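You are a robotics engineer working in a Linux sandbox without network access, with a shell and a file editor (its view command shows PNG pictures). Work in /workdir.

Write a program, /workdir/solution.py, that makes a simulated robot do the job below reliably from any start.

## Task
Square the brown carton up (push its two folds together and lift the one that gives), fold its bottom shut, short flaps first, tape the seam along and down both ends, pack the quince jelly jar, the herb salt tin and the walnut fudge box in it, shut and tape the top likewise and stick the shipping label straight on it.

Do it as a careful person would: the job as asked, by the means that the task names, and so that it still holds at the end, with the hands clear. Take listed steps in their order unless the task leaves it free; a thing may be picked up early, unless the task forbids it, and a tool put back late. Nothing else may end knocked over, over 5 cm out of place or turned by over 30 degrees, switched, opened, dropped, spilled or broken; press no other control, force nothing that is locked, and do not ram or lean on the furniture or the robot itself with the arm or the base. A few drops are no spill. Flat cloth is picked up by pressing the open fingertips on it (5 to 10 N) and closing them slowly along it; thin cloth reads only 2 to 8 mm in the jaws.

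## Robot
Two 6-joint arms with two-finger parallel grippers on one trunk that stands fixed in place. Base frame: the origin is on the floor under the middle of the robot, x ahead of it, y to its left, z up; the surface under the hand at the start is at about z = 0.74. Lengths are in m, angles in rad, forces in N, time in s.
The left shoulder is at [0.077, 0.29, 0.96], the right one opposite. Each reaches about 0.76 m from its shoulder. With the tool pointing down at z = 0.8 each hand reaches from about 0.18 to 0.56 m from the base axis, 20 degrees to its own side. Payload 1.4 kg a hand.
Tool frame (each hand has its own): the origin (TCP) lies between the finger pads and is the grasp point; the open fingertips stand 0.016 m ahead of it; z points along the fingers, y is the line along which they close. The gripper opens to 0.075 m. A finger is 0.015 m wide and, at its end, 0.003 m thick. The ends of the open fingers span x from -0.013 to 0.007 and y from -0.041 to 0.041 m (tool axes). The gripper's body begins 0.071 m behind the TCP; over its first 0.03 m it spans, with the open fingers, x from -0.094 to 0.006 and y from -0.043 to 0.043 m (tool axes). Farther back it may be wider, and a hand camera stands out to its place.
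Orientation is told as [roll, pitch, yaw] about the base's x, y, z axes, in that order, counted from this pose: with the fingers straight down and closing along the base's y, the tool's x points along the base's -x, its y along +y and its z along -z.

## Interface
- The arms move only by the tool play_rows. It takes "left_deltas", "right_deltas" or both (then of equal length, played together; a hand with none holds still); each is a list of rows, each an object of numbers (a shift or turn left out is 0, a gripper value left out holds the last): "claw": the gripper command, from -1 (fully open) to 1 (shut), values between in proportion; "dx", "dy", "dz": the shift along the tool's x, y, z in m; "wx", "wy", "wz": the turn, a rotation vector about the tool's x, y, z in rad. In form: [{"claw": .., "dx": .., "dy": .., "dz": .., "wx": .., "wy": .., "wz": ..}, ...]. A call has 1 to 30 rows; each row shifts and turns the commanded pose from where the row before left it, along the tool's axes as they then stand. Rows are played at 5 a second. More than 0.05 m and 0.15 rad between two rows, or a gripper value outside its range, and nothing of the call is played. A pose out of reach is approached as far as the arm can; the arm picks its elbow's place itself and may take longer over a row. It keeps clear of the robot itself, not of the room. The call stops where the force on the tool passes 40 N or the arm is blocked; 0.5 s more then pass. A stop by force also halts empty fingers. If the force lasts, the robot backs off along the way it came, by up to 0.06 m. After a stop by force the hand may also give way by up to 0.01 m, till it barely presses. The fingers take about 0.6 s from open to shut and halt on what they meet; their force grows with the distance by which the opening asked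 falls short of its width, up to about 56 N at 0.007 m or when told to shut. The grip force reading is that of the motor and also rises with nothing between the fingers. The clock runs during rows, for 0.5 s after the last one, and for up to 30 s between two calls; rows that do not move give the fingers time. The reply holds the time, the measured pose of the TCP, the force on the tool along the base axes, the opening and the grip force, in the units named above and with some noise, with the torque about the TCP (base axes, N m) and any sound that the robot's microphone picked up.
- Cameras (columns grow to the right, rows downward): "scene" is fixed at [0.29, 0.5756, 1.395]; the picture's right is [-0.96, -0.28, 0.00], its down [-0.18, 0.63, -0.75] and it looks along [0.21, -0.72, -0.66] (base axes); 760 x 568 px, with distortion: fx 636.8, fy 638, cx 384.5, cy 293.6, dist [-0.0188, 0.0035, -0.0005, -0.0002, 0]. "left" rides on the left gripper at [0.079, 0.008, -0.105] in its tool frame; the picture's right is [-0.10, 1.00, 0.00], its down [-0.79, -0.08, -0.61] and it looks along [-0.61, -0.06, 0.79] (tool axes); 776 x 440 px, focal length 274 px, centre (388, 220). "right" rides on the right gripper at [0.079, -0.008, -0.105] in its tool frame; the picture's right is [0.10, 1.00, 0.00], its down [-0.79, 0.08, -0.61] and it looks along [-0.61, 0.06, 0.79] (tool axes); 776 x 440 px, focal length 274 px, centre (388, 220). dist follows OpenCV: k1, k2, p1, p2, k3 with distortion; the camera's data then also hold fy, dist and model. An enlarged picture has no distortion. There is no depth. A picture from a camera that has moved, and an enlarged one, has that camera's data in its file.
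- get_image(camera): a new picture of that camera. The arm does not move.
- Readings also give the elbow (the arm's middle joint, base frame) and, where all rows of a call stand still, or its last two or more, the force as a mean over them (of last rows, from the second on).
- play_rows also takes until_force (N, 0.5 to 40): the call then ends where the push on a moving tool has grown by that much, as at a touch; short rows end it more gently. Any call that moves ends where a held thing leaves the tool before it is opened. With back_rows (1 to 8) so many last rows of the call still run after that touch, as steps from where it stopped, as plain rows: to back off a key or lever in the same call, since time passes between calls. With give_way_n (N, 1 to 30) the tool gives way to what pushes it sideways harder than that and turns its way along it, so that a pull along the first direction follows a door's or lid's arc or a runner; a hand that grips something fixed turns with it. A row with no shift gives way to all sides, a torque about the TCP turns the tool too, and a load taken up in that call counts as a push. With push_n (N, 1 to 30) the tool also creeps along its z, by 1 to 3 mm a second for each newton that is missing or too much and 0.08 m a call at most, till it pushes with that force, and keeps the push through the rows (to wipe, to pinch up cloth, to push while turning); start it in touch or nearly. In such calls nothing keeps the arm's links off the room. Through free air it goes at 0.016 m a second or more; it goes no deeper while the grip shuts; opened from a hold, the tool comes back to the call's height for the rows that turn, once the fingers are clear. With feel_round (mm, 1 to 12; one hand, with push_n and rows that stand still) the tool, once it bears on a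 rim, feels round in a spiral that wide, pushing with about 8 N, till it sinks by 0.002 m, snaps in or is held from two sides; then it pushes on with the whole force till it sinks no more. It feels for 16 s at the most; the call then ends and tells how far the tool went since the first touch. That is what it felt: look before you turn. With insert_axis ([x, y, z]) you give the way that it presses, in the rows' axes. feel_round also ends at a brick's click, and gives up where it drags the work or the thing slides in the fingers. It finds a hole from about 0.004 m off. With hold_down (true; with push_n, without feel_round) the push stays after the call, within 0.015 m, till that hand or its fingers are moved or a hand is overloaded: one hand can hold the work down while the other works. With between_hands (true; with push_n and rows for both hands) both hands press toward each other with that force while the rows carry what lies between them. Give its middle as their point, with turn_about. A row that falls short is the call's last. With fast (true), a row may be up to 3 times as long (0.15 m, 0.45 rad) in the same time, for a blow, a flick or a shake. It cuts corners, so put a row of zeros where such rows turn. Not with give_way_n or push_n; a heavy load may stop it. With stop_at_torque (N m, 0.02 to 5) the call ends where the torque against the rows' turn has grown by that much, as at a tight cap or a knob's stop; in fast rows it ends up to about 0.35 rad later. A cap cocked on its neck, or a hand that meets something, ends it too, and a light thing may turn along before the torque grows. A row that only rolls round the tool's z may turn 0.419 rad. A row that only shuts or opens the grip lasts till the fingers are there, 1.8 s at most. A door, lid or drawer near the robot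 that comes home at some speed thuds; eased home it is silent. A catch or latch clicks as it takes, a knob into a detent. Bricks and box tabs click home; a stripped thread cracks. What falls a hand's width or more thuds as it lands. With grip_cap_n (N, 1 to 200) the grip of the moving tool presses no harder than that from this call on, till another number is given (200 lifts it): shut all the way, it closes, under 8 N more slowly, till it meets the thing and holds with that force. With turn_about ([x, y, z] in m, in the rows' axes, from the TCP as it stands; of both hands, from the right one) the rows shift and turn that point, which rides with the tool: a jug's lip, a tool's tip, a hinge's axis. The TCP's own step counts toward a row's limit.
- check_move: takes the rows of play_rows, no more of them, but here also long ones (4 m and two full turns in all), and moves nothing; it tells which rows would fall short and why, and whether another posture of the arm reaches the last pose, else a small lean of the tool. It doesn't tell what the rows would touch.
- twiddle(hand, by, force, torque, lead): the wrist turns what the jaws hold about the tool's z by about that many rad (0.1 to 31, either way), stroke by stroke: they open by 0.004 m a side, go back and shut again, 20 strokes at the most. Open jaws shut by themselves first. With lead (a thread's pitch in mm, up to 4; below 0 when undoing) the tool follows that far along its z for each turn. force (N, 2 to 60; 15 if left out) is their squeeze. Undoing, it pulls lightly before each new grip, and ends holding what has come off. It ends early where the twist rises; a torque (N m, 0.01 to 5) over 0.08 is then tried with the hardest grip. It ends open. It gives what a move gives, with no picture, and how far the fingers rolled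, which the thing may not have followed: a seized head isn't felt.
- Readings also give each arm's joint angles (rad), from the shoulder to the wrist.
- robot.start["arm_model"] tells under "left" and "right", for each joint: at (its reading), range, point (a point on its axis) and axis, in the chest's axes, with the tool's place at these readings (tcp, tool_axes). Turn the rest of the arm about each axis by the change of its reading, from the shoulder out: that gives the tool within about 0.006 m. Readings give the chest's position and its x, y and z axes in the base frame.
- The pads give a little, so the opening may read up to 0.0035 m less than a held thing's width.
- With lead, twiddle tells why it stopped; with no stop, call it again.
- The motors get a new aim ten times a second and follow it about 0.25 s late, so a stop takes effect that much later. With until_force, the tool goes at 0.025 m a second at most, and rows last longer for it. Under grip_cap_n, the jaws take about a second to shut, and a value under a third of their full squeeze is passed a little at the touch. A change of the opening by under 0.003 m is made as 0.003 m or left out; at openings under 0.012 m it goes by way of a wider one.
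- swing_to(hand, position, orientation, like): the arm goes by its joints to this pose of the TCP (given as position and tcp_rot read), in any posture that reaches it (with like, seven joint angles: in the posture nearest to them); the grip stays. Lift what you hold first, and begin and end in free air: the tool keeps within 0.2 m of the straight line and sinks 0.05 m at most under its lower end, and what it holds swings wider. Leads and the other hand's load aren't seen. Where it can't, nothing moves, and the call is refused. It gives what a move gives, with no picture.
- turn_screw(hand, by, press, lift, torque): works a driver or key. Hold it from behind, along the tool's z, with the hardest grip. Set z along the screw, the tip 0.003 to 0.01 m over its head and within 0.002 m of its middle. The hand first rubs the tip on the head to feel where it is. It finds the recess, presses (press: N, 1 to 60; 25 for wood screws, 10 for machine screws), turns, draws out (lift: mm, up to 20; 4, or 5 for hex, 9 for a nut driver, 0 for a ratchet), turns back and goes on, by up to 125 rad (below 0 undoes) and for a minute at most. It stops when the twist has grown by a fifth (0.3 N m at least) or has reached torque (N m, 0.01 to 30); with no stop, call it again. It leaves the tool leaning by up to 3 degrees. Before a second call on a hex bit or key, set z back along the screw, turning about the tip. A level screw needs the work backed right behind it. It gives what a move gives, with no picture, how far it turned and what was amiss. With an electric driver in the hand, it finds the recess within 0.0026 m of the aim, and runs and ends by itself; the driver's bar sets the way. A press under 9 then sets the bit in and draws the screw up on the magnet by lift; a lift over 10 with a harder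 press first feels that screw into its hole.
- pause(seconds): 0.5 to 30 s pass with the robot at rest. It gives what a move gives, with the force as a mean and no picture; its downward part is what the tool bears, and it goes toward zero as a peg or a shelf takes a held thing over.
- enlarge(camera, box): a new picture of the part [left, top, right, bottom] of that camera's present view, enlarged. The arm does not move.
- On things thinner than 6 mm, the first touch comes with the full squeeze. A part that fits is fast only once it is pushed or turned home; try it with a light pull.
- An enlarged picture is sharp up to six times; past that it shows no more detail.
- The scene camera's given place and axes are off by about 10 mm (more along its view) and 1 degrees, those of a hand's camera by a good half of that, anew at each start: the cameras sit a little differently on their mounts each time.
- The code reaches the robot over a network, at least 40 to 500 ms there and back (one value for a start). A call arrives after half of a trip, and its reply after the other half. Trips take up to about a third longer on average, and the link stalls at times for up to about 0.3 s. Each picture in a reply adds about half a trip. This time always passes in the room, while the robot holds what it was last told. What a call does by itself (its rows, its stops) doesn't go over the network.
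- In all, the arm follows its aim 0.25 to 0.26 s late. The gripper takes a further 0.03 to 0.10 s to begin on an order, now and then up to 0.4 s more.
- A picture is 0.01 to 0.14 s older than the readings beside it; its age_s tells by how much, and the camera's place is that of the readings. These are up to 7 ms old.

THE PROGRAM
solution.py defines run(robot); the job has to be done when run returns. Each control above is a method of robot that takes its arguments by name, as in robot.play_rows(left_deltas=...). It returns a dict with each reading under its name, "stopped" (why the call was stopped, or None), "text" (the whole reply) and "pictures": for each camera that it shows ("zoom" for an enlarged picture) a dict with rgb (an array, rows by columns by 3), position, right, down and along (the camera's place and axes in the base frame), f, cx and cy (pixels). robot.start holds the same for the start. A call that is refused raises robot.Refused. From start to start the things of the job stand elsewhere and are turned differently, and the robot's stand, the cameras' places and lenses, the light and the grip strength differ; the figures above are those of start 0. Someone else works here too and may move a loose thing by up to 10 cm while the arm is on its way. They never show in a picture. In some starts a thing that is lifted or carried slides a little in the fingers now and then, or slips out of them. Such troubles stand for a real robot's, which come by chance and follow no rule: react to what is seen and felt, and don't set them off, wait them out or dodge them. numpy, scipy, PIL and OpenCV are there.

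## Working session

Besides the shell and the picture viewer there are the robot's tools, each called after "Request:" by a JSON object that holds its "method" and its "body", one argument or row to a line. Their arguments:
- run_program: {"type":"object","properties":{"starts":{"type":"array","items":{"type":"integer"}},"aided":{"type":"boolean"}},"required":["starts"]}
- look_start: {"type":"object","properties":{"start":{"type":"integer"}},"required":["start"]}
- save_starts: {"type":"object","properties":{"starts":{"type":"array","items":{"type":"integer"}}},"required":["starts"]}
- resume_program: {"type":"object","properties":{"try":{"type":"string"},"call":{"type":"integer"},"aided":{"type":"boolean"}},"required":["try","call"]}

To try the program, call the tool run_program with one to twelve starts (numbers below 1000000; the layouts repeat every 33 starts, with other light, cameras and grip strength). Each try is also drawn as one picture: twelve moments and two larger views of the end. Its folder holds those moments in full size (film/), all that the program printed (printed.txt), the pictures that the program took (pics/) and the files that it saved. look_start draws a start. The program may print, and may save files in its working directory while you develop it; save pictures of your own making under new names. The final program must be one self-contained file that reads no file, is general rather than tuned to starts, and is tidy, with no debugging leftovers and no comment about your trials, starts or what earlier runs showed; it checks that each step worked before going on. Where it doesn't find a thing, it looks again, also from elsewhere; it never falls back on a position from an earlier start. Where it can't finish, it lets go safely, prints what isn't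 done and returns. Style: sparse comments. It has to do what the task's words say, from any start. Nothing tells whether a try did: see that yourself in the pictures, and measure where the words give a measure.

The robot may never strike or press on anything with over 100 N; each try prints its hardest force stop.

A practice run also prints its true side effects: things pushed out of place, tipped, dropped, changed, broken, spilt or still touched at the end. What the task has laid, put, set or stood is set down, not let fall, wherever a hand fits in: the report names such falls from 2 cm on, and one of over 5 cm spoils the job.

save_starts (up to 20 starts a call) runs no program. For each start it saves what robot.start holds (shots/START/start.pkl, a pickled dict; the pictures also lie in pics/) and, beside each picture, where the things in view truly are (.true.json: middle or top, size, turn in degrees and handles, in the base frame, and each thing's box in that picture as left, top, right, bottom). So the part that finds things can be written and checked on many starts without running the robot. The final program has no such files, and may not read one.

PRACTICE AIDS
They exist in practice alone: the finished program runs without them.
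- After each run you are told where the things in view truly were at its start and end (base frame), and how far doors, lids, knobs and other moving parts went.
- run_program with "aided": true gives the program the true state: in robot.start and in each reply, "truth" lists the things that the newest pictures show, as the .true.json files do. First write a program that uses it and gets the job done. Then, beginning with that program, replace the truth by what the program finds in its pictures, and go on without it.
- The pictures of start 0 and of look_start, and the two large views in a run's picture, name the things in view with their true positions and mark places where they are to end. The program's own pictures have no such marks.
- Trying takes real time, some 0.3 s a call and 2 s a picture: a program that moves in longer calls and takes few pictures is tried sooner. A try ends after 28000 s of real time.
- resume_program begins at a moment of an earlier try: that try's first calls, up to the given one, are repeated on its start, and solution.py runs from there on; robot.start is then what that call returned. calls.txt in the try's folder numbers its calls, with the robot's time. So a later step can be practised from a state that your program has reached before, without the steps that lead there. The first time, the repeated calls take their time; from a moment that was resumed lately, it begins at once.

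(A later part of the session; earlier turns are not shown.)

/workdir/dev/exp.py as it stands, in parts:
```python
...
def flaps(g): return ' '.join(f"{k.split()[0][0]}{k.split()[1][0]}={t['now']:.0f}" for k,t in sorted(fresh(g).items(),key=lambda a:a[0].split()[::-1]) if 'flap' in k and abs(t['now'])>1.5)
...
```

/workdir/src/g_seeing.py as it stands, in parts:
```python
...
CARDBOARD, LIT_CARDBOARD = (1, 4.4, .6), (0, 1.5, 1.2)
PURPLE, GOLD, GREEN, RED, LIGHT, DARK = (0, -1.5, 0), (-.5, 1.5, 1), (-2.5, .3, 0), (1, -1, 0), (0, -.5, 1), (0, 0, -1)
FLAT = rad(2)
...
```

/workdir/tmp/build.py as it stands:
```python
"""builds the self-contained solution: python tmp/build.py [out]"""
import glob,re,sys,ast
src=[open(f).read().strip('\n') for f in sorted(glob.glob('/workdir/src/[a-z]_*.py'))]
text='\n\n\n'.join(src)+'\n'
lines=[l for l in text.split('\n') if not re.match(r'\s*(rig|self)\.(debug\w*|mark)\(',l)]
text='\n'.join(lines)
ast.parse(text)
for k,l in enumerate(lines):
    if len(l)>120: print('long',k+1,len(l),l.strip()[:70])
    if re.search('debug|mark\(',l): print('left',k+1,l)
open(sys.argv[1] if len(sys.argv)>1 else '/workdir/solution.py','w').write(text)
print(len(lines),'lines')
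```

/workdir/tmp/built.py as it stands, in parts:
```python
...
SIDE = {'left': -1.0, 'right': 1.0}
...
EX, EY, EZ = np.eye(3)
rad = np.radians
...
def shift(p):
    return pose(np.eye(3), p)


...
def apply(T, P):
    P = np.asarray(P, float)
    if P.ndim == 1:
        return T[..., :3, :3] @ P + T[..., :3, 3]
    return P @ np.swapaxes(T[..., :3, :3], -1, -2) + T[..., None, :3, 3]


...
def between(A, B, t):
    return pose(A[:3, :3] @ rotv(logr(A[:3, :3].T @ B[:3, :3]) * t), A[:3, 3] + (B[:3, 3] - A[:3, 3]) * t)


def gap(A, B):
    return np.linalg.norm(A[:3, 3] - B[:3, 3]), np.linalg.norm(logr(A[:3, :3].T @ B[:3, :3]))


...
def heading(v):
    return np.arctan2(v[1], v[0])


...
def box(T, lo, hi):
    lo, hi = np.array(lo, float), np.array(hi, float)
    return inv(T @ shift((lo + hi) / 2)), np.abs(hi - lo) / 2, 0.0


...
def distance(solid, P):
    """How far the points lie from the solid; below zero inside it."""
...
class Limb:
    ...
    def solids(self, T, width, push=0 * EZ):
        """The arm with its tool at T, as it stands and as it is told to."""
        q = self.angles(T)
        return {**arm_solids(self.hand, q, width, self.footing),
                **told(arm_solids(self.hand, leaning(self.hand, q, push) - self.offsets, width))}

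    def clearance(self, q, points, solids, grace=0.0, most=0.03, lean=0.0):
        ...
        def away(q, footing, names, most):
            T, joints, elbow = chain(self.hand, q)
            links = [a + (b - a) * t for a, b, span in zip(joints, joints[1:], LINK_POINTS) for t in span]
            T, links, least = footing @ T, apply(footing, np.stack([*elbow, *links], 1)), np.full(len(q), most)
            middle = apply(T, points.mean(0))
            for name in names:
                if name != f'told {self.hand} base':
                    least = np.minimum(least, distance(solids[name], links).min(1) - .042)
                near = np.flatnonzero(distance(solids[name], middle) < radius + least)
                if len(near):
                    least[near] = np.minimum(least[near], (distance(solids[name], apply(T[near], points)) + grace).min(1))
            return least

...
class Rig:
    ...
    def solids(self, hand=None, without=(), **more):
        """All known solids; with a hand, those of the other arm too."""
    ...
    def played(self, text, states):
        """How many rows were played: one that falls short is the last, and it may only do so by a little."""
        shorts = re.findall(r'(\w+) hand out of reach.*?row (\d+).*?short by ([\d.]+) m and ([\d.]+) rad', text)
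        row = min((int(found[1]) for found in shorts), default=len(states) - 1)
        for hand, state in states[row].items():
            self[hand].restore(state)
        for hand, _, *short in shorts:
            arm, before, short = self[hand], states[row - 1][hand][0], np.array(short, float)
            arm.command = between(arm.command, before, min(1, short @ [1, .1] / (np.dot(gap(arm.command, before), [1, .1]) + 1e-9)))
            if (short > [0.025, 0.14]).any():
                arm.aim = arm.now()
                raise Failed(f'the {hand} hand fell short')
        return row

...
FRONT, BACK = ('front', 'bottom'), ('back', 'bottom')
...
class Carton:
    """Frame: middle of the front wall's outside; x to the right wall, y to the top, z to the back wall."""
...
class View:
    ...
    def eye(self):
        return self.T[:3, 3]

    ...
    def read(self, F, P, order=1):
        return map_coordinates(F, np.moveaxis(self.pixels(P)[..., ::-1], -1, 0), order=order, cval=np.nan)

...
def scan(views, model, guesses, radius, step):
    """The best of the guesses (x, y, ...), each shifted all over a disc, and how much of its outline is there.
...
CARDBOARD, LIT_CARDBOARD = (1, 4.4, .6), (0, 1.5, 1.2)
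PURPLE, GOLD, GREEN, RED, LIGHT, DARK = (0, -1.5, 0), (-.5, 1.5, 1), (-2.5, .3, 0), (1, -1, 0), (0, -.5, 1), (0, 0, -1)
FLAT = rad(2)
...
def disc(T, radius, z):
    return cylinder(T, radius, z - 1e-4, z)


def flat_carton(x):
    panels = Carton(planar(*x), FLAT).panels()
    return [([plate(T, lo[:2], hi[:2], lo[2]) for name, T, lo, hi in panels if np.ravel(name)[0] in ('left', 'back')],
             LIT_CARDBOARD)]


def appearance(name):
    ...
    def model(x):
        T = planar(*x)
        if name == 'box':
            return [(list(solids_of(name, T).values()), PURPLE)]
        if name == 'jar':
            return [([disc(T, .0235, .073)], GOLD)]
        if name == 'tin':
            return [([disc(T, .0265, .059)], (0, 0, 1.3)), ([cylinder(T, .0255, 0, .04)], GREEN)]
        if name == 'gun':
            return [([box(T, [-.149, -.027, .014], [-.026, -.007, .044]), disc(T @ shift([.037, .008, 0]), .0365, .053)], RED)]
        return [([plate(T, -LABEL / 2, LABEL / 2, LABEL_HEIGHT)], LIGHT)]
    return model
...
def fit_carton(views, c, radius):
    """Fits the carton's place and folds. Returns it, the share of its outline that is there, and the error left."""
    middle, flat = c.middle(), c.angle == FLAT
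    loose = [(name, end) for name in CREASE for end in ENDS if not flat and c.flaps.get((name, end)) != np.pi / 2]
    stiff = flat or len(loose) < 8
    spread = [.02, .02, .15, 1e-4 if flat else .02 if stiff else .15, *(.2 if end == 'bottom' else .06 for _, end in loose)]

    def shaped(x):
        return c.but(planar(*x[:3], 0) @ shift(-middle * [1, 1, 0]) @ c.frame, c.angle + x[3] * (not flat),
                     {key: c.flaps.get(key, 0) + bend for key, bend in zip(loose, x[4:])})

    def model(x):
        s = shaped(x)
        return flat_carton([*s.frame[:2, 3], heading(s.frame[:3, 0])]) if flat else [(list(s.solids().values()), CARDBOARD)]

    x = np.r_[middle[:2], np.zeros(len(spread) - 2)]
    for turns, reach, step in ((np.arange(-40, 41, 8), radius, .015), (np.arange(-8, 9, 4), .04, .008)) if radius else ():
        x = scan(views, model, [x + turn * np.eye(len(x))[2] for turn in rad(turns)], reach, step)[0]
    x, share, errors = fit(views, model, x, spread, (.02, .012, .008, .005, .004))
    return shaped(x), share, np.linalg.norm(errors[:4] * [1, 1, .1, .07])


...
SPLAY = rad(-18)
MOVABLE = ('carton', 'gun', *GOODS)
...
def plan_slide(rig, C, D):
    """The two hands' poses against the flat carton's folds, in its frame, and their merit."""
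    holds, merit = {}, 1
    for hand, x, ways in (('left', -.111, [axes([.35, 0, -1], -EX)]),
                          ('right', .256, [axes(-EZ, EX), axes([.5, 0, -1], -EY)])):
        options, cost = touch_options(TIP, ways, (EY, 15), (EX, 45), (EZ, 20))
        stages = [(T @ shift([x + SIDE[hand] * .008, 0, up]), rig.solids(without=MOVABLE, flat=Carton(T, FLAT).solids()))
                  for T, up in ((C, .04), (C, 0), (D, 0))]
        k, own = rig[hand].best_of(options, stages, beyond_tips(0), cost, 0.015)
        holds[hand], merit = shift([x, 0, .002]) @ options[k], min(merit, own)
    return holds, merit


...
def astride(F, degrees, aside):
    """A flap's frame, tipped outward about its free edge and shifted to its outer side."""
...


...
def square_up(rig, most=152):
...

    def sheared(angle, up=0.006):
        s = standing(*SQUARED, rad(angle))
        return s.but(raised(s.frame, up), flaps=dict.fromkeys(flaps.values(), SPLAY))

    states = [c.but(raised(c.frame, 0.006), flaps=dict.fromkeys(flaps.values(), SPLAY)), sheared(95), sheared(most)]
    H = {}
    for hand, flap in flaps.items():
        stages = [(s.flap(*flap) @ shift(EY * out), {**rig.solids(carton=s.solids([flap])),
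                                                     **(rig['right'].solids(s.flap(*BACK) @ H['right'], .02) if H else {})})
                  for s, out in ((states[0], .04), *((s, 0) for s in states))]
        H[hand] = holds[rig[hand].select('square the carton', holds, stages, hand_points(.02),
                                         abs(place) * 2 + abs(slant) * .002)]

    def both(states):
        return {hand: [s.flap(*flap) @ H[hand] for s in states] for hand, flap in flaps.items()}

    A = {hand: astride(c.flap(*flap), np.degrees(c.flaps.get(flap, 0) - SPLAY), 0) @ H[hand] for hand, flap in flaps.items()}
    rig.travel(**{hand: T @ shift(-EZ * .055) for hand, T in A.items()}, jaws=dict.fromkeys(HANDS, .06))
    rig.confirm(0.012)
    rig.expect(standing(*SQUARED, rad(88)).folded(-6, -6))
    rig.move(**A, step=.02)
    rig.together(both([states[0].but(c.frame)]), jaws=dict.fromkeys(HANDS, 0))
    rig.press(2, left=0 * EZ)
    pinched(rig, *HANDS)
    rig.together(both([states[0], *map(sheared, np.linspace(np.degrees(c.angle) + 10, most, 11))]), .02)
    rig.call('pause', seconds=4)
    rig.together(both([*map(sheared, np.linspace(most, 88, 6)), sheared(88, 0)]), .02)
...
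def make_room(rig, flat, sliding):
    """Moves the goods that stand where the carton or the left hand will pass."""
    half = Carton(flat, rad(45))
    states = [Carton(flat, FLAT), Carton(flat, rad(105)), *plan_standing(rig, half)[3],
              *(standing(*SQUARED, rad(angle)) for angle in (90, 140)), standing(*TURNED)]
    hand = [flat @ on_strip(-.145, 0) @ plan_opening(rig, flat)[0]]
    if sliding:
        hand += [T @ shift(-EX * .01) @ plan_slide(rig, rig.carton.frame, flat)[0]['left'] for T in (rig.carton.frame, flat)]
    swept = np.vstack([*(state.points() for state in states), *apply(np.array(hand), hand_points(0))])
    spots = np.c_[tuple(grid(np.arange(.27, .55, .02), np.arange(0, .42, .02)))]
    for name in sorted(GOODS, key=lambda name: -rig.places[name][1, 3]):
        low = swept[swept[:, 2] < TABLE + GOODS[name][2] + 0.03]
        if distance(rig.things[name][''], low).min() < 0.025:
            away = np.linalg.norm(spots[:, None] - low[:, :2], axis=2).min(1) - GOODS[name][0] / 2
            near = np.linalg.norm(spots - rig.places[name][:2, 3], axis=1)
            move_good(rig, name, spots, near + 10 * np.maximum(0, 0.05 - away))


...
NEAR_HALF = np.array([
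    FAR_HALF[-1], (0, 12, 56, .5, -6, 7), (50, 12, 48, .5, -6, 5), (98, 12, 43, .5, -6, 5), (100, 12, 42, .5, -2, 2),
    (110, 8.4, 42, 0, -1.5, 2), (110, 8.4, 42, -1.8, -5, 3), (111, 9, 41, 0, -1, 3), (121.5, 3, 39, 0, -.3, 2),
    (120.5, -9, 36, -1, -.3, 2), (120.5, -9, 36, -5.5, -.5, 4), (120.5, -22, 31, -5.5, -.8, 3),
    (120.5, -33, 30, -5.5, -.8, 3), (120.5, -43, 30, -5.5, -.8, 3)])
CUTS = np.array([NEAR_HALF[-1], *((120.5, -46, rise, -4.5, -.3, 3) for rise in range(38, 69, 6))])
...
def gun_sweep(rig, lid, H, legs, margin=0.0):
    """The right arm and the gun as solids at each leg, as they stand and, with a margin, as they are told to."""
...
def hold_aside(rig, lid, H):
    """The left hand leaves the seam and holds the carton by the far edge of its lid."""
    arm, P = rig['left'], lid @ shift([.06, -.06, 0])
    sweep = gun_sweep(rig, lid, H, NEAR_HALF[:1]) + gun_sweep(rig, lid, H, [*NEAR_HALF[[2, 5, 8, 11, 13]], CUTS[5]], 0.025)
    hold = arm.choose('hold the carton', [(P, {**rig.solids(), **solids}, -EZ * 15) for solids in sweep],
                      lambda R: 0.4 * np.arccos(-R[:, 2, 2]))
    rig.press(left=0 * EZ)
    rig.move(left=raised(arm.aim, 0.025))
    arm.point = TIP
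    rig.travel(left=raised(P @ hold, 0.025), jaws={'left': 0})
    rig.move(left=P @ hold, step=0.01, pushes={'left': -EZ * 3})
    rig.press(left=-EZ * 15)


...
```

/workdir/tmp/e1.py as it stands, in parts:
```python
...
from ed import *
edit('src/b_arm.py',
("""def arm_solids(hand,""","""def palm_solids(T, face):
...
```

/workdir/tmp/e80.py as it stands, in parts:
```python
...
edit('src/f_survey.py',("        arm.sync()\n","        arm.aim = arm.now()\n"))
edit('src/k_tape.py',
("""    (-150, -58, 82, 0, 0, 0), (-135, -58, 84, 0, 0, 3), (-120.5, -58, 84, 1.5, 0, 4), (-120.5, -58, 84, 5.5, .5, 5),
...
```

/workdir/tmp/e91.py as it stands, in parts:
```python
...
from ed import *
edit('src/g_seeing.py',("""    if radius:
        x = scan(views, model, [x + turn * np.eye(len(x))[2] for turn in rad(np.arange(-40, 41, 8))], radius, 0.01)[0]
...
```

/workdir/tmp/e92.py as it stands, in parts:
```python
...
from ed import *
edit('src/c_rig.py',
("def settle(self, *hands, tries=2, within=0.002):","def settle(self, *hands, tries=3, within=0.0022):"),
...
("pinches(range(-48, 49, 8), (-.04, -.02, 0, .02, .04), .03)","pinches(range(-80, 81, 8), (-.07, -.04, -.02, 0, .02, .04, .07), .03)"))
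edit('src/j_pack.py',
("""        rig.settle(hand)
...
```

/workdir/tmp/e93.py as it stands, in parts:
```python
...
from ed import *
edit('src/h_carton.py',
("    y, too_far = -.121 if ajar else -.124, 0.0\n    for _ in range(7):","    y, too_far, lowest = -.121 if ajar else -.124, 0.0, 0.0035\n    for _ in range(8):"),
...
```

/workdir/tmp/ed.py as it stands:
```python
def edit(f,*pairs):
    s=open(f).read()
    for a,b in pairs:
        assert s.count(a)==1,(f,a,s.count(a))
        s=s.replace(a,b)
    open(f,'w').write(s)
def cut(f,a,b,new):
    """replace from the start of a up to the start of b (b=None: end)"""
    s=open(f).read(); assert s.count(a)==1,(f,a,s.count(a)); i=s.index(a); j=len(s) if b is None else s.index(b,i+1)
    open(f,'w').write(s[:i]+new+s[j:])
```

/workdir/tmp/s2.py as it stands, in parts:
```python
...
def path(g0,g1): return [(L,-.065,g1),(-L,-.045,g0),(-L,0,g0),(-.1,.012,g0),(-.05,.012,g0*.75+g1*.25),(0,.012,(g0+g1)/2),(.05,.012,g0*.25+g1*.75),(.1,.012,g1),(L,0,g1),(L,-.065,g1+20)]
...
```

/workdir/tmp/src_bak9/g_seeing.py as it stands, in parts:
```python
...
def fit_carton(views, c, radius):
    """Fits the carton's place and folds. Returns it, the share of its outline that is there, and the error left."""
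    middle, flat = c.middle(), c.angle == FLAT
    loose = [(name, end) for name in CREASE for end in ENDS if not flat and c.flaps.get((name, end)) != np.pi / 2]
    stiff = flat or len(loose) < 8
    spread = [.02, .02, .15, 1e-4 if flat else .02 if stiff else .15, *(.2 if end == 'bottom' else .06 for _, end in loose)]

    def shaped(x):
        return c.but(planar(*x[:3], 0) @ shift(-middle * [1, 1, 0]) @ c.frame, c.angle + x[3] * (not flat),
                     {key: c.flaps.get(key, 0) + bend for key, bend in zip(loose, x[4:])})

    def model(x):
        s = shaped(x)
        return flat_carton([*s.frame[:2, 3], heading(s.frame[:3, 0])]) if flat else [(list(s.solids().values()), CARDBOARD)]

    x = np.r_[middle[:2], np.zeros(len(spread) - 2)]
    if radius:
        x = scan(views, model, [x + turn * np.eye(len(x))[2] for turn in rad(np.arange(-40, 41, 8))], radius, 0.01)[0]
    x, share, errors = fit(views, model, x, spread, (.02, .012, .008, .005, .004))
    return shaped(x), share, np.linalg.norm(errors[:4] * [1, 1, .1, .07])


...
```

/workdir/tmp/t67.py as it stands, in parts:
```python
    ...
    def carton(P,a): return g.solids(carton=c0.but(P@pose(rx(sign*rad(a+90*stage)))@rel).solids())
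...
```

```bash
cd /workdir; cat > tmp/e90.py <<'EOF'
import sys; sys.path.insert(0,'tmp')
from ed import *
edit('src/b_arm.py',("""                    least[near] = np.minimum(least[near], (distance(solids[name], apply(T[near], points)) + grace).min(1))
""","""                    gaps = distance(solids[name], apply(T[near], points)) + grace
                    least[near] = np.minimum(least[near], gaps.min(1))
"""))
edit('src/c_rig.py',("""            arm.command = between(arm.command, before, min(1, short @ [1, .1] / (np.dot(gap(arm.command, before), [1, .1]) + 1e-9)))
""","""            missed = short @ [1, .1] / (np.dot(gap(arm.command, before), [1, .1]) + 1e-9)
            arm.command = between(arm.command, before, min(1, missed))
"""))
edit('src/g_seeing.py',("""            return [([box(T, [-.149, -.027, .014], [-.026, -.007, .044]), disc(T @ shift([.037, .008, 0]), .0365, .053)], RED)]
""","""            handle = box(T, [-.149, -.027, .014], [-.026, -.007, .044])
            return [([handle, disc(T @ shift([.037, .008, 0]), .0365, .053)], RED)]
"""),
("""    spread = [.02, .02, .15, 1e-4 if flat else .02 if stiff else .15, *(.2 if end == 'bottom' else .06 for _, end in loose)]
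""","""    spread = [.02, .02, .15, 1e-4 if flat else .02 if stiff else .15]
    spread += [.2 if end == 'bottom' else .06 for _, end in loose]
"""),
("""        return flat_carton([*s.frame[:2, 3], heading(s.frame[:3, 0])]) if flat else [(list(s.solids().values()), CARDBOARD)]
""","""        if flat:
            return flat_carton([*s.frame[:2, 3], heading(s.frame[:3, 0])])
        return [(list(s.solids().values()), CARDBOARD)]
"""),
("""    for turns, reach, step in ((np.arange(-40, 41, 8), radius, .015), (np.arange(-8, 9, 4), .04, .008)) if radius else ():
        x = scan(views, model, [x + turn * np.eye(len(x))[2] for turn in rad(turns)], reach, step)[0]
""","""    if radius:
        for turns, reach, step in ((np.arange(-40, 41, 8), radius, .015), (np.arange(-8, 9, 4), .04, .008)):
            x = scan(views, model, [x + turn * np.eye(len(x))[2] for turn in rad(turns)], reach, step)[0]
"""))
edit('src/h_carton.py',("""        stages = [(T @ shift([x + SIDE[hand] * .008, 0, up]), rig.solids(without=MOVABLE, flat=Carton(T, FLAT).solids()))
                  for T, up in ((C, .04), (C, 0), (D, 0))]
""","""        stages = [(T @ shift([x + SIDE[hand] * .008, 0, up]),
                   rig.solids(without=MOVABLE, flat=Carton(T, FLAT).solids())) for T, up in ((C, .04), (C, 0), (D, 0))]
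"""),
("""        stages = [(s.flap(*flap) @ shift(EY * out), {**rig.solids(carton=s.solids([flap])),
                                                     **(rig['right'].solids(s.flap(*BACK) @ H['right'], .02) if H else {})})
                  for s, out in ((states[0], .04), *((s, 0) for s in states))]
""","""        stages = []
        for s, out in ((states[0], .04), *((s, 0) for s in states)):
            other = rig['right'].solids(s.flap(*BACK) @ H['right'], .02) if H else {}
            stages.append((s.flap(*flap) @ shift(EY * out), {**rig.solids(carton=s.solids([flap])), **other}))
"""),
("""    A = {hand: astride(c.flap(*flap), np.degrees(c.flaps.get(flap, 0) - SPLAY), 0) @ H[hand] for hand, flap in flaps.items()}
""","""    A = {hand: astride(c.flap(*flap), np.degrees(c.flaps.get(flap, 0) - SPLAY), 0) @ H[hand]
         for hand, flap in flaps.items()}
"""))
edit('src/j_pack.py',("""        hand += [T @ shift(-EX * .01) @ plan_slide(rig, rig.carton.frame, flat)[0]['left'] for T in (rig.carton.frame, flat)]
""","""        hold = shift(-EX * .01) @ plan_slide(rig, rig.carton.frame, flat)[0]['left']
        hand += [rig.carton.frame @ hold, flat @ hold]
"""))
edit('src/k_tape.py',("""    sweep = gun_sweep(rig, lid, H, NEAR_HALF[:1]) + gun_sweep(rig, lid, H, [*NEAR_HALF[[2, 5, 8, 11, 13]], CUTS[5]], 0.025)
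""","""    sweep = gun_sweep(rig, lid, H, NEAR_HALF[:1])
    sweep += gun_sweep(rig, lid, H, [*NEAR_HALF[[2, 5, 8, 11, 13]], CUTS[5]], 0.025)
"""))
edit('tmp/build.py',("re.search('debug|mark\\(',l)","re.search(r'debug|mark\\(',l)"))
EOF
python tmp/e90.py; python tmp/build.py tmp/built.py
python - <<'EOF'
import ast,re,collections
t=open('/workdir/tmp/built.py').read(); tree=ast.parse(t)
names=[]
for n in ast.walk(tree):
    if isinstance(n,(ast.FunctionDef,ast.ClassDef)): names.append(n.name)
for n in tree.body:
    if isinstance(n,ast.Assign):
        for x in ast.walk(n):
            if isinstance(x,ast.Name) and isinstance(x.ctx,ast.Store): names.append(x.id)
for n in set(names):
    if len(re.findall(r'\b'+n+r'\b',t))<2: print('unused',n)
# unused locals
for f in ast.walk(tree):
    if isinstance(f,ast.FunctionDef):
        st=set(); ld=set()
        for x in ast.walk(f):
            if isinstance(x,ast.Name): (st if isinstance(x.ctx,ast.Store) else ld).add(x.id)
        for a in f.args.args: st.add(a.arg)
        u=st-ld-{'_','self'}
        if u: print(f.name,u)
c=collections.Counter(n.name for n in tree.body if isinstance(n,(ast.FunctionDef,ast.ClassDef))); print([k for k,v in c.items() if v>1])
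EOF
cat tmp/dry.sh; cat src/e_camera.py src/f_survey.py
```

```text
2581 lines
unused DARK
unused __getitem__
[]
#!/bin/bash
# dry.sh "range(11)" [layouts...]
cd /workdir; export SKIP="low l square,low r fold,low l bend,gun[ 360 -660]30,low r take the gun"; SEED=${SEED:-1} timeout 560 python tmp/dall.py "$@" 2>&1 | cut -c1-220
# ---------------------------------------------------------------- pictures

def camera_pose(data):
    u, _, v = np.linalg.svd(np.c_[data['right'], data['down'], data['along']])
    return pose(u @ v, data['position'])


def polygon(solid):
    _, half, radius = solid
    if not radius:
        return half[:2] * [[1, 1], [-1, 1], [-1, -1], [1, -1]]
    return rings([0, 0], radius + half[0], [0], 24)[:, :2]


def pierces(solids, eye, rays):
    """Which of the rays from the eye meet a solid."""
    hit = np.zeros(len(rays), bool)
    for solid in solids:
        frame, half, _ = solid
        corners = polygon(solid)
        outward = unit(np.cross(np.c_[np.roll(corners, -1, 0) - corners, np.zeros(len(corners))], EZ))
        normals = np.vstack([outward, EZ, -EZ])
        room = np.r_[(outward[:, :2] * corners).sum(1), half[2], half[2]] - normals @ apply(frame, eye)
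        slope = normals @ frame[:3, :3] @ rays.T
        t = room[:, None] / np.where(slope == 0, 1e-12, slope)
        hit |= np.where(slope < 0, t, 0).max(0) < np.where(slope >= 0, t, np.inf).min(0)
    return hit


def outline(solids, eye, spacing):
    """Points on the solids' joint outline as the eye sees it, the way out at each, and the solid it belongs to."""
    points, directions, owners = [], [], []
    for k, solid in enumerate(solids):
        flat = polygon(solid)
        low, high = (apply(inv(solid[0]), np.c_[flat, np.full(len(flat), s * solid[1][2])]) for s in (-1, 1))
        starts = np.vstack([low, high, low])
        spans = np.vstack([np.roll(low, -1, 0), np.roll(high, -1, 0), high]) - starts
        counts = np.round(np.linalg.norm(spans, axis=1) / spacing + 0.25 * bool(solid[2])).astype(int)
        edge = np.repeat(np.arange(len(counts)), counts)
        part = (np.arange(len(edge)) - (np.cumsum(counts) - counts)[edge] + 0.5) / counts[edge]
        points.append(starts[edge] + spans[edge] * part[:, None])
        directions.append(spans[edge])
        owners.append(np.full(len(edge), k))
    P = np.vstack(points)
    side = unit(np.cross(np.vstack(directions), P - eye))
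    one, other = (pierces(solids, eye, P + s * 1e-4 * side - eye) for s in (1, -1))
    keep = one != other
    return P[keep], np.where(one[:, None], -side, side)[keep], np.concatenate(owners)[keep]


class View:
    """A picture as logarithms (red over green, green over blue, lightness), without what the robot hides."""

    def __init__(self, camera, data, T, blockers):
        self.camera, self.T, self.rgb = camera, T, data['rgb']
        self.f, self.centre = data['f'], np.array([data['cx'], data['cy']]) - 0.5
        height, width = self.rgb.shape[:2]
        rows, columns = grid(np.arange(1.5, height, 4), np.arange(1.5, width, 4))
        hidden = pierces(blockers, self.eye, self.rays(np.c_[columns, rows]) @ T[:3, :3].T)
        hidden = cv2.dilate(hidden.reshape(len(set(rows)), -1).astype(np.uint8), np.ones((3, 3)))
        self.free = cv2.resize(hidden, (width, height), interpolation=cv2.INTER_NEAREST) == 0
        red, green, blue = np.log(cv2.GaussianBlur(self.rgb.astype(np.float32), (0, 0), 0.6) + 4).transpose(2, 0, 1)
        self.colour = np.dstack([red - green, green - blue, (red + green + blue) / 3])
        self.colour[~self.free] = np.nan

    @property
    def eye(self):
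        return self.T[:3, 3]

    def rays(self, pixels):
        return np.c_[(pixels - self.centre) / self.f, np.ones(len(pixels))]

    def pixels(self, P):
        Y = (P - self.eye) @ self.T[:3, :3]
        return np.where(Y[..., 2:] > 0.02, Y[..., :2] / np.maximum(Y[..., 2:], 0.02) * self.f + self.centre, -99)

    def pixel_size(self, P):
        return np.linalg.norm(P - self.eye, axis=-1) / self.f

    def tinted(self, tint, blur=0.0):
        F = self.colour @ np.float32(tint)
        if blur > 0.8:
            weight = cv2.GaussianBlur(self.free.astype(np.float32), (0, 0), blur)
            F = np.where(self.free, cv2.GaussianBlur(np.nan_to_num(F), (0, 0), blur) / (weight + 1e-6), np.nan)
        return F

    def read(self, F, P, order=1):
        return map_coordinates(F, np.moveaxis(self.pixels(P)[..., ::-1], -1, 0), order=order, cval=np.nan)

    def edges(self, solids, tint, reach):
        """Outline points in view, their ways out, solids, and how far out the tint drops (nan where it doesn't)."""
        P, side, owner = outline(solids, self.eye, 0.006)
        if not len(P):
            return P, side, owner, np.zeros(0)
        half = np.maximum(reach / 5, 1.6 * self.pixel_size(P))[:, None, None]
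        F = self.tinted(tint, 0.35 * np.median(half[:, 0, 0] / self.pixel_size(P)))
        across = np.linspace(-reach, reach, 25)
        line = P[:, None] + across[:, None] * side[:, None]
        along = unit(np.cross(side, P - self.eye))[:, None] * 0.0015
        drop = sum(self.read(F, line + k * along - half * side[:, None]) -
                   self.read(F, line + k * along + half * side[:, None]) for k in (-1, 0, 1)) / 3
        seen = np.isfinite(drop[:, 9:16]).all(1)
        drop = drop[seen]
        k = np.clip(np.nan_to_num(np.minimum(drop, 1 + drop / 9) * (1 - 0.4 * (across / reach) ** 2)).argmax(1), 3, 21)
        near = np.take_along_axis(drop, k[:, None] + np.arange(-3, 4), 1)
        peak = np.nan_to_num(near).argmax(1)
        a, b, c = np.take_along_axis(near, np.clip(peak, 1, 5)[:, None] + np.arange(-1, 2), 1).T
        offset = across[k + peak - 3] + (a - c) / np.minimum(a - 2 * b + c, -1e-9) * reach / 24
        return P[seen], side[seen], owner[seen], np.where((b > 0.35) & (b >= a) & (b >= c), offset, np.nan)


def scan(views, model, guesses, radius, step):
    """The best of the guesses (x, y, ...), each shifted all over a disc, and how much of its outline is there.

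    model(guess) lists the parts of a thing, each as its solids and the tint under which they stand out.
    """
    dx, dy = grid(*[np.arange(-round(radius / step), round(radius / step) + 1) * step] * 2)
    shifts = np.c_[dx, dy, 0 * dx][np.hypot(dx, dy) <= radius + 1e-6]
    middle = np.r_[guesses[0][:2], TABLE]
    maps = [[view.tinted(tint, 0.35 * step / view.pixel_size(middle)) for view in views]
            for _, tint in model(guesses[0])]
    best = (-1, guesses[0])
    for x in guesses:
        found, seen = 0, 25
        for (solids, _), pictures in zip(model(x), maps):
            for view, F in zip(views, pictures):
                P, side, _ = (part[::1 + len(part) // 40] for part in outline(solids, view.eye, 0.008))
                inner, outer = (view.read(F, P + s * step * side + shifts[:, None], 0) for s in (-0.9, 0.9))
                drop = np.clip(inner - outer, -0.5, 1) - 0.6 * np.clip(np.abs(inner - outer) - 3, 0, 1)
                found, seen = found + np.nansum(drop, 1), seen + np.isfinite(drop).sum(1)
        k = np.argmax(found / seen)
        if (found / seen)[k] > best[0]:
            best = ((found / seen)[k], np.r_[x[:2] + shifts[k, :2], x[2:]])
    return best[1], best[0]


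def fit(views, model, x, spread, reaches=(.012, .008, .004, .003)):
    """Fits a model's outline to the views. Returns its numbers, the share of outline found, and their errors."""
    x, first, prior = np.array(x, float), np.array(x, float), np.array(spread) ** -2.0
    for reach in reaches:
        slopes, offsets, weights = [], [], []
        for (solids, tint), *others in zip(model(x), *(model(x + d) for d in np.eye(len(x)) * 1e-5)):
            moves = [inv(np.array([s[0] for s in other])) @ np.array([s[0] for s in solids]) for other, _ in others]
            for view in views:
                P, side, owner, offset = view.edges(solids, tint, reach)
                slopes.append(np.array([((M[owner, :3, :3] @ P[..., None])[..., 0] + M[owner, :3, 3] - P) * side
                                        for M in moves]).sum(-1).T / 1e-5)
                offsets.append(offset)
                weights.append(np.full(len(P), 0.0012 ** -2 * 8 / (30 + len(P))))
        J, offset, weight = np.vstack(slopes), np.concatenate(offsets), np.concatenate(weights)
        weight, offset = np.where(np.isfinite(offset), weight, 0), np.nan_to_num(offset, nan=1.0)
        step = np.zeros(len(x))
        for _ in range(6):
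            w = weight / (1 + ((offset - J @ step) / (reach / 3 + 0.0005)) ** 2) ** 2
            H = J.T @ (J * w[:, None]) + np.diag(prior)
            step = np.linalg.solve(H, J.T @ (w * offset) + prior * (first - x))
        x = x + step
    share = (np.abs(offset - J @ step) < 0.0025).sum() / (len(offset) + 5)
    return x, share, np.sqrt(np.diag(np.linalg.inv(H)))


def view_pose(rig, hand, target, direction, distance, spread=24):
    """A free pose from which the hand's camera sees the target, beside the fingers, along about that direction."""
    arm = rig[hand]
    sight = axes(direction, [.3, .5, .1])
    sights, cost = variants(sight, (sight[:, 0], spread), (sight[:, 1], spread), weight=0.6)
    sights, cost = sights[::3], cost[::3]
    u, v, roll = grid((-.5, 0, .5), (-.45, -.25), rad(np.arange(0, 360, 20)))
    inside = rz(roll) @ np.array([axes([a, b, 1], EX).T for a, b in zip(u, v)])
    cameras = pose(sights[:, None] @ inside, (target - sights[:, :, 2] * distance)[:, None])
    options = cameras.reshape(-1, 4, 4) @ inv(arm.mount @ arm.lens)
    cost = (cost[:, None] + abs(u) * 0.2).ravel()
    cost += 0.05 * np.abs(arm.angles(options) - arm.angles(arm.aim)).max(1) + 9 * (options[:, 0, 3] < 0.23)
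    points = np.vstack([hand_points(OPEN), arm.load])
    return options[arm.select('look', options, [(np.eye(4), rig.solids(hand))], points, cost, 0.03)]
# ---------------------------------------------------------------- getting to know the robot and the table

ASIDE = {hand: fk(hand, np.array([-.7, -.3, 1.9, 1.1, 1.57, 0])) for hand in HANDS}
UNKNOWN = {'low': box(np.eye(4), [.2, -1, .7], [1.2, 1, .85]), 'far': box(np.eye(4), [.6, -1, .7], [1.2, 1, 1.1])}
SIGHTS = {'right': [(.45, -.17)] * 8 + [(.45, -.55)] * 2, 'left': [(.45, -.15)] * 8 + [(.45, .15)] * 2}


def survey_poses(rig, hand):
    """Postures as unlike one another as can be, from each of which the camera looks at the table."""
    q = np.random.default_rng(0).uniform([-.7, -.6, .9, -.8, .6, -1.8], [1.2, 1.1, 2.5, 1.35, 2.5, 1.8], (60000, 6))
    T = fk(hand, q)
    q = q[(T[:, 2, 3] > 0.88) & (T[:, 0, 3] > 0.24) & (T[:, 2, 2] < -0.3)]
    chosen = []
    for target in SIGHTS[hand][::-1]:
        u, v, depth = apply(inv(fk(hand, q) @ rig[hand].lens), [*target, TABLE]).T
        good = q[(abs(u) < 0.45 * depth) & (abs(v / depth + 0.28) < 0.17) & (abs(depth - 0.37) < 0.11)][:600]
        good = good[rig[hand].clearance(good, hand_points(OPEN), rig.solids(hand), most=0.05) > 0.035]
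        others = np.array(chosen or [good.mean(0)])
        chosen.append(good[np.linalg.norm((good[:, None] - others) * [2, 2, 2, 1.5, 1.5, 1], axis=2).min(1).argmax()])
    order = [ik(hand, rig[hand].aim)[0]]
    while chosen:
        order.append(chosen.pop(int(np.argmin(np.linalg.norm(np.array(chosen) - order[-1], axis=1)))))
    return fk(hand, np.array(order[1:]))


def look_around(rig):
    """Views from the hands, the joint angles read at each, and views from the scene camera."""
    views, angles, scenes = [], [], [rig.view('scene', margin=0.015)]
    rig.things['unknown'] = UNKNOWN
    rig.travel(**ASIDE, jaws=dict.fromkeys(HANDS, OPEN))
    for hand in HANDS:
        for T in survey_poses(rig, hand):
            rig.travel(**{hand: T})
            views.append(rig.view(hand, margin=0.004))
            angles.append(rig[hand].joints())
        rig.travel(**{hand: ASIDE[hand]})
    del rig.things['unknown']
    return views, np.array(angles), scenes + [rig.view('scene', margin=0.015)]


# How far off may be: each arm's joints, its camera and its tool in a plain posture, then the flat carton.
DOUBT = np.r_[np.tile(np.r_[rad([.4, .8, .7, 4, 2, 4]), .006, .006, .009, rad([.6] * 3), .006, .006, .004,
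                            rad([.8, .8, .1])], 2), 1, 1, 1]
PLAIN = np.array([0, .23, 1.58, 1.33, 1.57, 0])
FINGER_ENDS = np.array([[.007, -.0386, .016], [.007, .0386, .016]])
ROUNDS = ((15, 0), (5, 0), (3, 0), (8, .03), (6, .02), (4, .012), (2, .008), (1.2, .004), (.8, .003))


def skew(A, B, u, v):
    """By what angle the rays u and v of the cameras A and B miss each other."""
    u, v, t = (A[..., :3, :3] @ u[..., None])[..., 0], (B[..., :3, :3] @ v[..., None])[..., 0], (B - A)[..., :3, 3]
    a, b = np.cross(t, u), np.cross(t, v)
    return (a * v).sum(1) / np.sqrt((a * a + b * b).sum(1))


def matches(views):
    """Pairs of views and their rays to the same features."""
    sift, rays, looks, pairs = cv2.SIFT_create(1500, contrastThreshold=0.012), [], [], []
    for view in views:
        mask = cv2.erode(view.free.astype(np.uint8), np.ones((13, 13)))
        spots, look = sift.detectAndCompute(cv2.cvtColor(view.rgb, cv2.COLOR_RGB2GRAY), mask)
        rays.append(view.rays(np.array([spot.pt for spot in spots]) - 0.25))
        looks.append(np.sqrt(look / look.sum(1, keepdims=True)))
    for i, j in zip(*np.triu_indices(len(views), 1)):
        unlike = 2 - 2 * looks[i] @ looks[j].T
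        first, second = np.partition(unlike, 1, axis=1)[:, :2].T
        mate = unlike.argmin(1)
        sure = (first < 0.6 * second) & (unlike.argmin(0)[mate] == np.arange(len(mate)))
        u, v = rays[i][sure], rays[j][mate[sure]]
        near = np.abs(skew(views[i].T, views[j].T, u, v)) < 0.15
        u, v = u[near], v[near]
        if len(u) >= 12:
            agree = cv2.findEssentialMat(u[:, :2], v[:, :2], np.eye(3), cv2.RANSAC, .999, 1.2 / views[i].f)[1]
            if agree is not None and agree.sum() >= 10:
                pairs += [(i, j, u[k], v[k]) for k in np.flatnonzero(agree)[::1 + agree.sum() // 40]]
    need(len(pairs) > 200, 'the cameras see too little to be calibrated')
    return [np.array(column) for column in zip(*pairs)]


def fingertips(views, lens):
    """The pixels of the two open fingertips, which are dark in all views of a hand."""
    light = np.percentile([cv2.cvtColor(view.rgb, cv2.COLOR_RGB2GRAY) for view in views], 80, axis=0)
    pixels = []
    for Y in apply(inv(lens), FINGER_ENDS):
        left, top = (Y[:2] / Y[2] * views[0].f + views[0].centre - 50).astype(int)
        patch = light[top:top + 110, left:left + 100]
        blobs = cv2.connectedComponents(np.uint8(patch < np.percentile(patch, [5, 70]).mean()))[1]
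        rows, columns = np.nonzero(blobs == 1 + np.bincount(blobs[-1], minlength=2)[1:].argmax())
        pixels.append([left + columns[rows < rows.min() + 2].mean(), top + rows.min() - 0.5])
    return np.array(pixels)


def calibrate(rig, views, angles):
    """Finds the joints' offsets and the cameras' true places from features, fingertips and the flat carton."""
    i, j, u, v = matches(views)
    tips = [fingertips([view for view in views if view.camera == hand], rig[hand].lens) for hand in HANDS]

    def footing(hand, y):
        return nudge(shift(fk(hand, PLAIN)[:3, 3]), y[12:]) @ shift(-fk(hand, PLAIN + y[:6])[:3, 3])

    def cameras(x):
        return np.vstack([footing(hand, y) @ nudge(fk(hand, q + y[:6]), y[6:12]) @ rig[hand].lens
                          for hand, q, y in zip(HANDS, np.split(angles, 2), np.split(x[:-3], 2))])

    def misses(x, sightings):
        C = cameras(x)
        parts = [skew(C[i], C[j], u, v) * views[0].f]
        for hand, y, pixels in zip(HANDS, np.split(x[:-3], 2), tips):
            Y = apply(inv(nudge(np.eye(4), y[6:12]) @ rig[hand].lens), FINGER_ENDS)
            parts += [(Y[:, :2] / Y[:, 2:] * views[0].f + views[0].centre - pixels).ravel()] * 6
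        for k, P, normals in sightings:
            Y = apply(inv(C[k]) @ planar(*x[-3:]), P)
            parts.append((unit(Y) * normals).sum(1) * views[k].f)
        return np.concatenate(parts)

    def sighting(k, reach):
        P, side, _, offset = views[k].edges(*flat_carton(x[-3:])[0], reach)
        P, side, offset = (part[np.isfinite(offset)] for part in (P, side, offset))
        normals = unit(np.cross(P + side * offset[:, None] - views[k].eye, np.cross(side, P - views[k].eye)))
        return k, apply(inv(planar(*x[-3:])), P), normals @ views[k].T[:3, :3]

    x = np.zeros(len(DOUBT))
    for scale, reach in ROUNDS:
        if reach and not x[-3:].any():
            x[-3:] = find_flat(views)
        sightings = [sighting(k, reach) for k in range(len(views)) if reach]
        for _ in range(2):
            r = misses(x, sightings)
            J = np.array([misses(x + d, sightings) - r for d in np.eye(len(x)) * 1e-6]).T / 1e-6
            w = 0.3 / (scale ** 2 + r ** 2)
            x -= np.linalg.solve(J.T @ (J * w[:, None]) + np.diag(DOUBT ** -2), J.T @ (w * r) + x / DOUBT ** 2)
        for view, T in zip(views, cameras(x)):
            view.T = T
    need(np.median(np.abs(r)) < 1, 'the cameras could not be calibrated')
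    for (hand, arm), y in zip(rig.arms.items(), np.split(x[:-3], 2)):
        arm.adjust(y[:6], footing(hand, y))
        arm.mount, arm.aim = nudge(np.eye(4), y[6:12]), arm.now()
    rig.debug_cal(x, r[:len(i)], r[len(i):])
    return x[-3:]


def align_scene(views, parts, middle):
    """The correction of the scene camera's place under which the outlines of the known parts fit its views."""
    def motion(x):
        return pose(rotv(x[3:]), x[:3]) @ shift(-middle)

    def model(x):
        return [([(frame @ inv(motion(x)), *size) for frame, *size in solids], tint) for solids, tint in parts]

    x = scan(views, model, [np.r_[middle, 0, 0, 0]], 0.06, 0.006)[0]
    return inv(motion(fit(views, model, x, (.02, .02, .015, .015, .015, .02), (.012, .012, .008, .005, .003, .003))[0]))
```

```bash
cd /workdir; python - <<'EOF'
import sys; sys.path.insert(0,'tmp')
from ed import *
edit('src/g_seeing.py',("PURPLE, GOLD, GREEN, RED, LIGHT, DARK = (0, -1.5, 0), (-.5, 1.5, 1), (-2.5, .3, 0), (1, -1, 0), (0, -.5, 1), (0, 0, -1)","PURPLE, GOLD, GREEN, RED, LIGHT = (0, -1.5, 0), (-.5, 1.5, 1), (-2.5, .3, 0), (1, -1, 0), (0, -.5, 1)"))
EOF
grep -n DARK src/*.py dev/lab.py; cat tmp/lab_solution.py; tmp/dry.sh "range(11)" 1 7; python tmp/build.py; cp -r src tmp/src_bak11; cp solution.py tmp/built_088.py; python -c "
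import importlib.util as u
s=u.spec_from_file_location('s','/workdir/solution.py'); m=u.module_from_spec(s); s.loader.exec_module(m); print(m.run)"
```

```text
import sys; sys.path.insert(0,'/workdir/dev')
from lab import *
def run(robot): start(robot,range(11))
1 (17s,750s): off [ 3 -1] [-7 -1]; gun[ 360 -660]10; box[310 -20]; jar[310 -20]; tin[310 -20]
7 (18s,764s): off [ 7 -3] [-1 -4]; gun[ 360 -660]20; jar[430  60]; CLOSE square_up 295 {'arms': 3}; CLOSE follow 40 {'arms': 3}; box[310 -20]; jar[310 -20]; tin[310 -20]
2581 lines
<function run at 0x7f132ac214e0>
```

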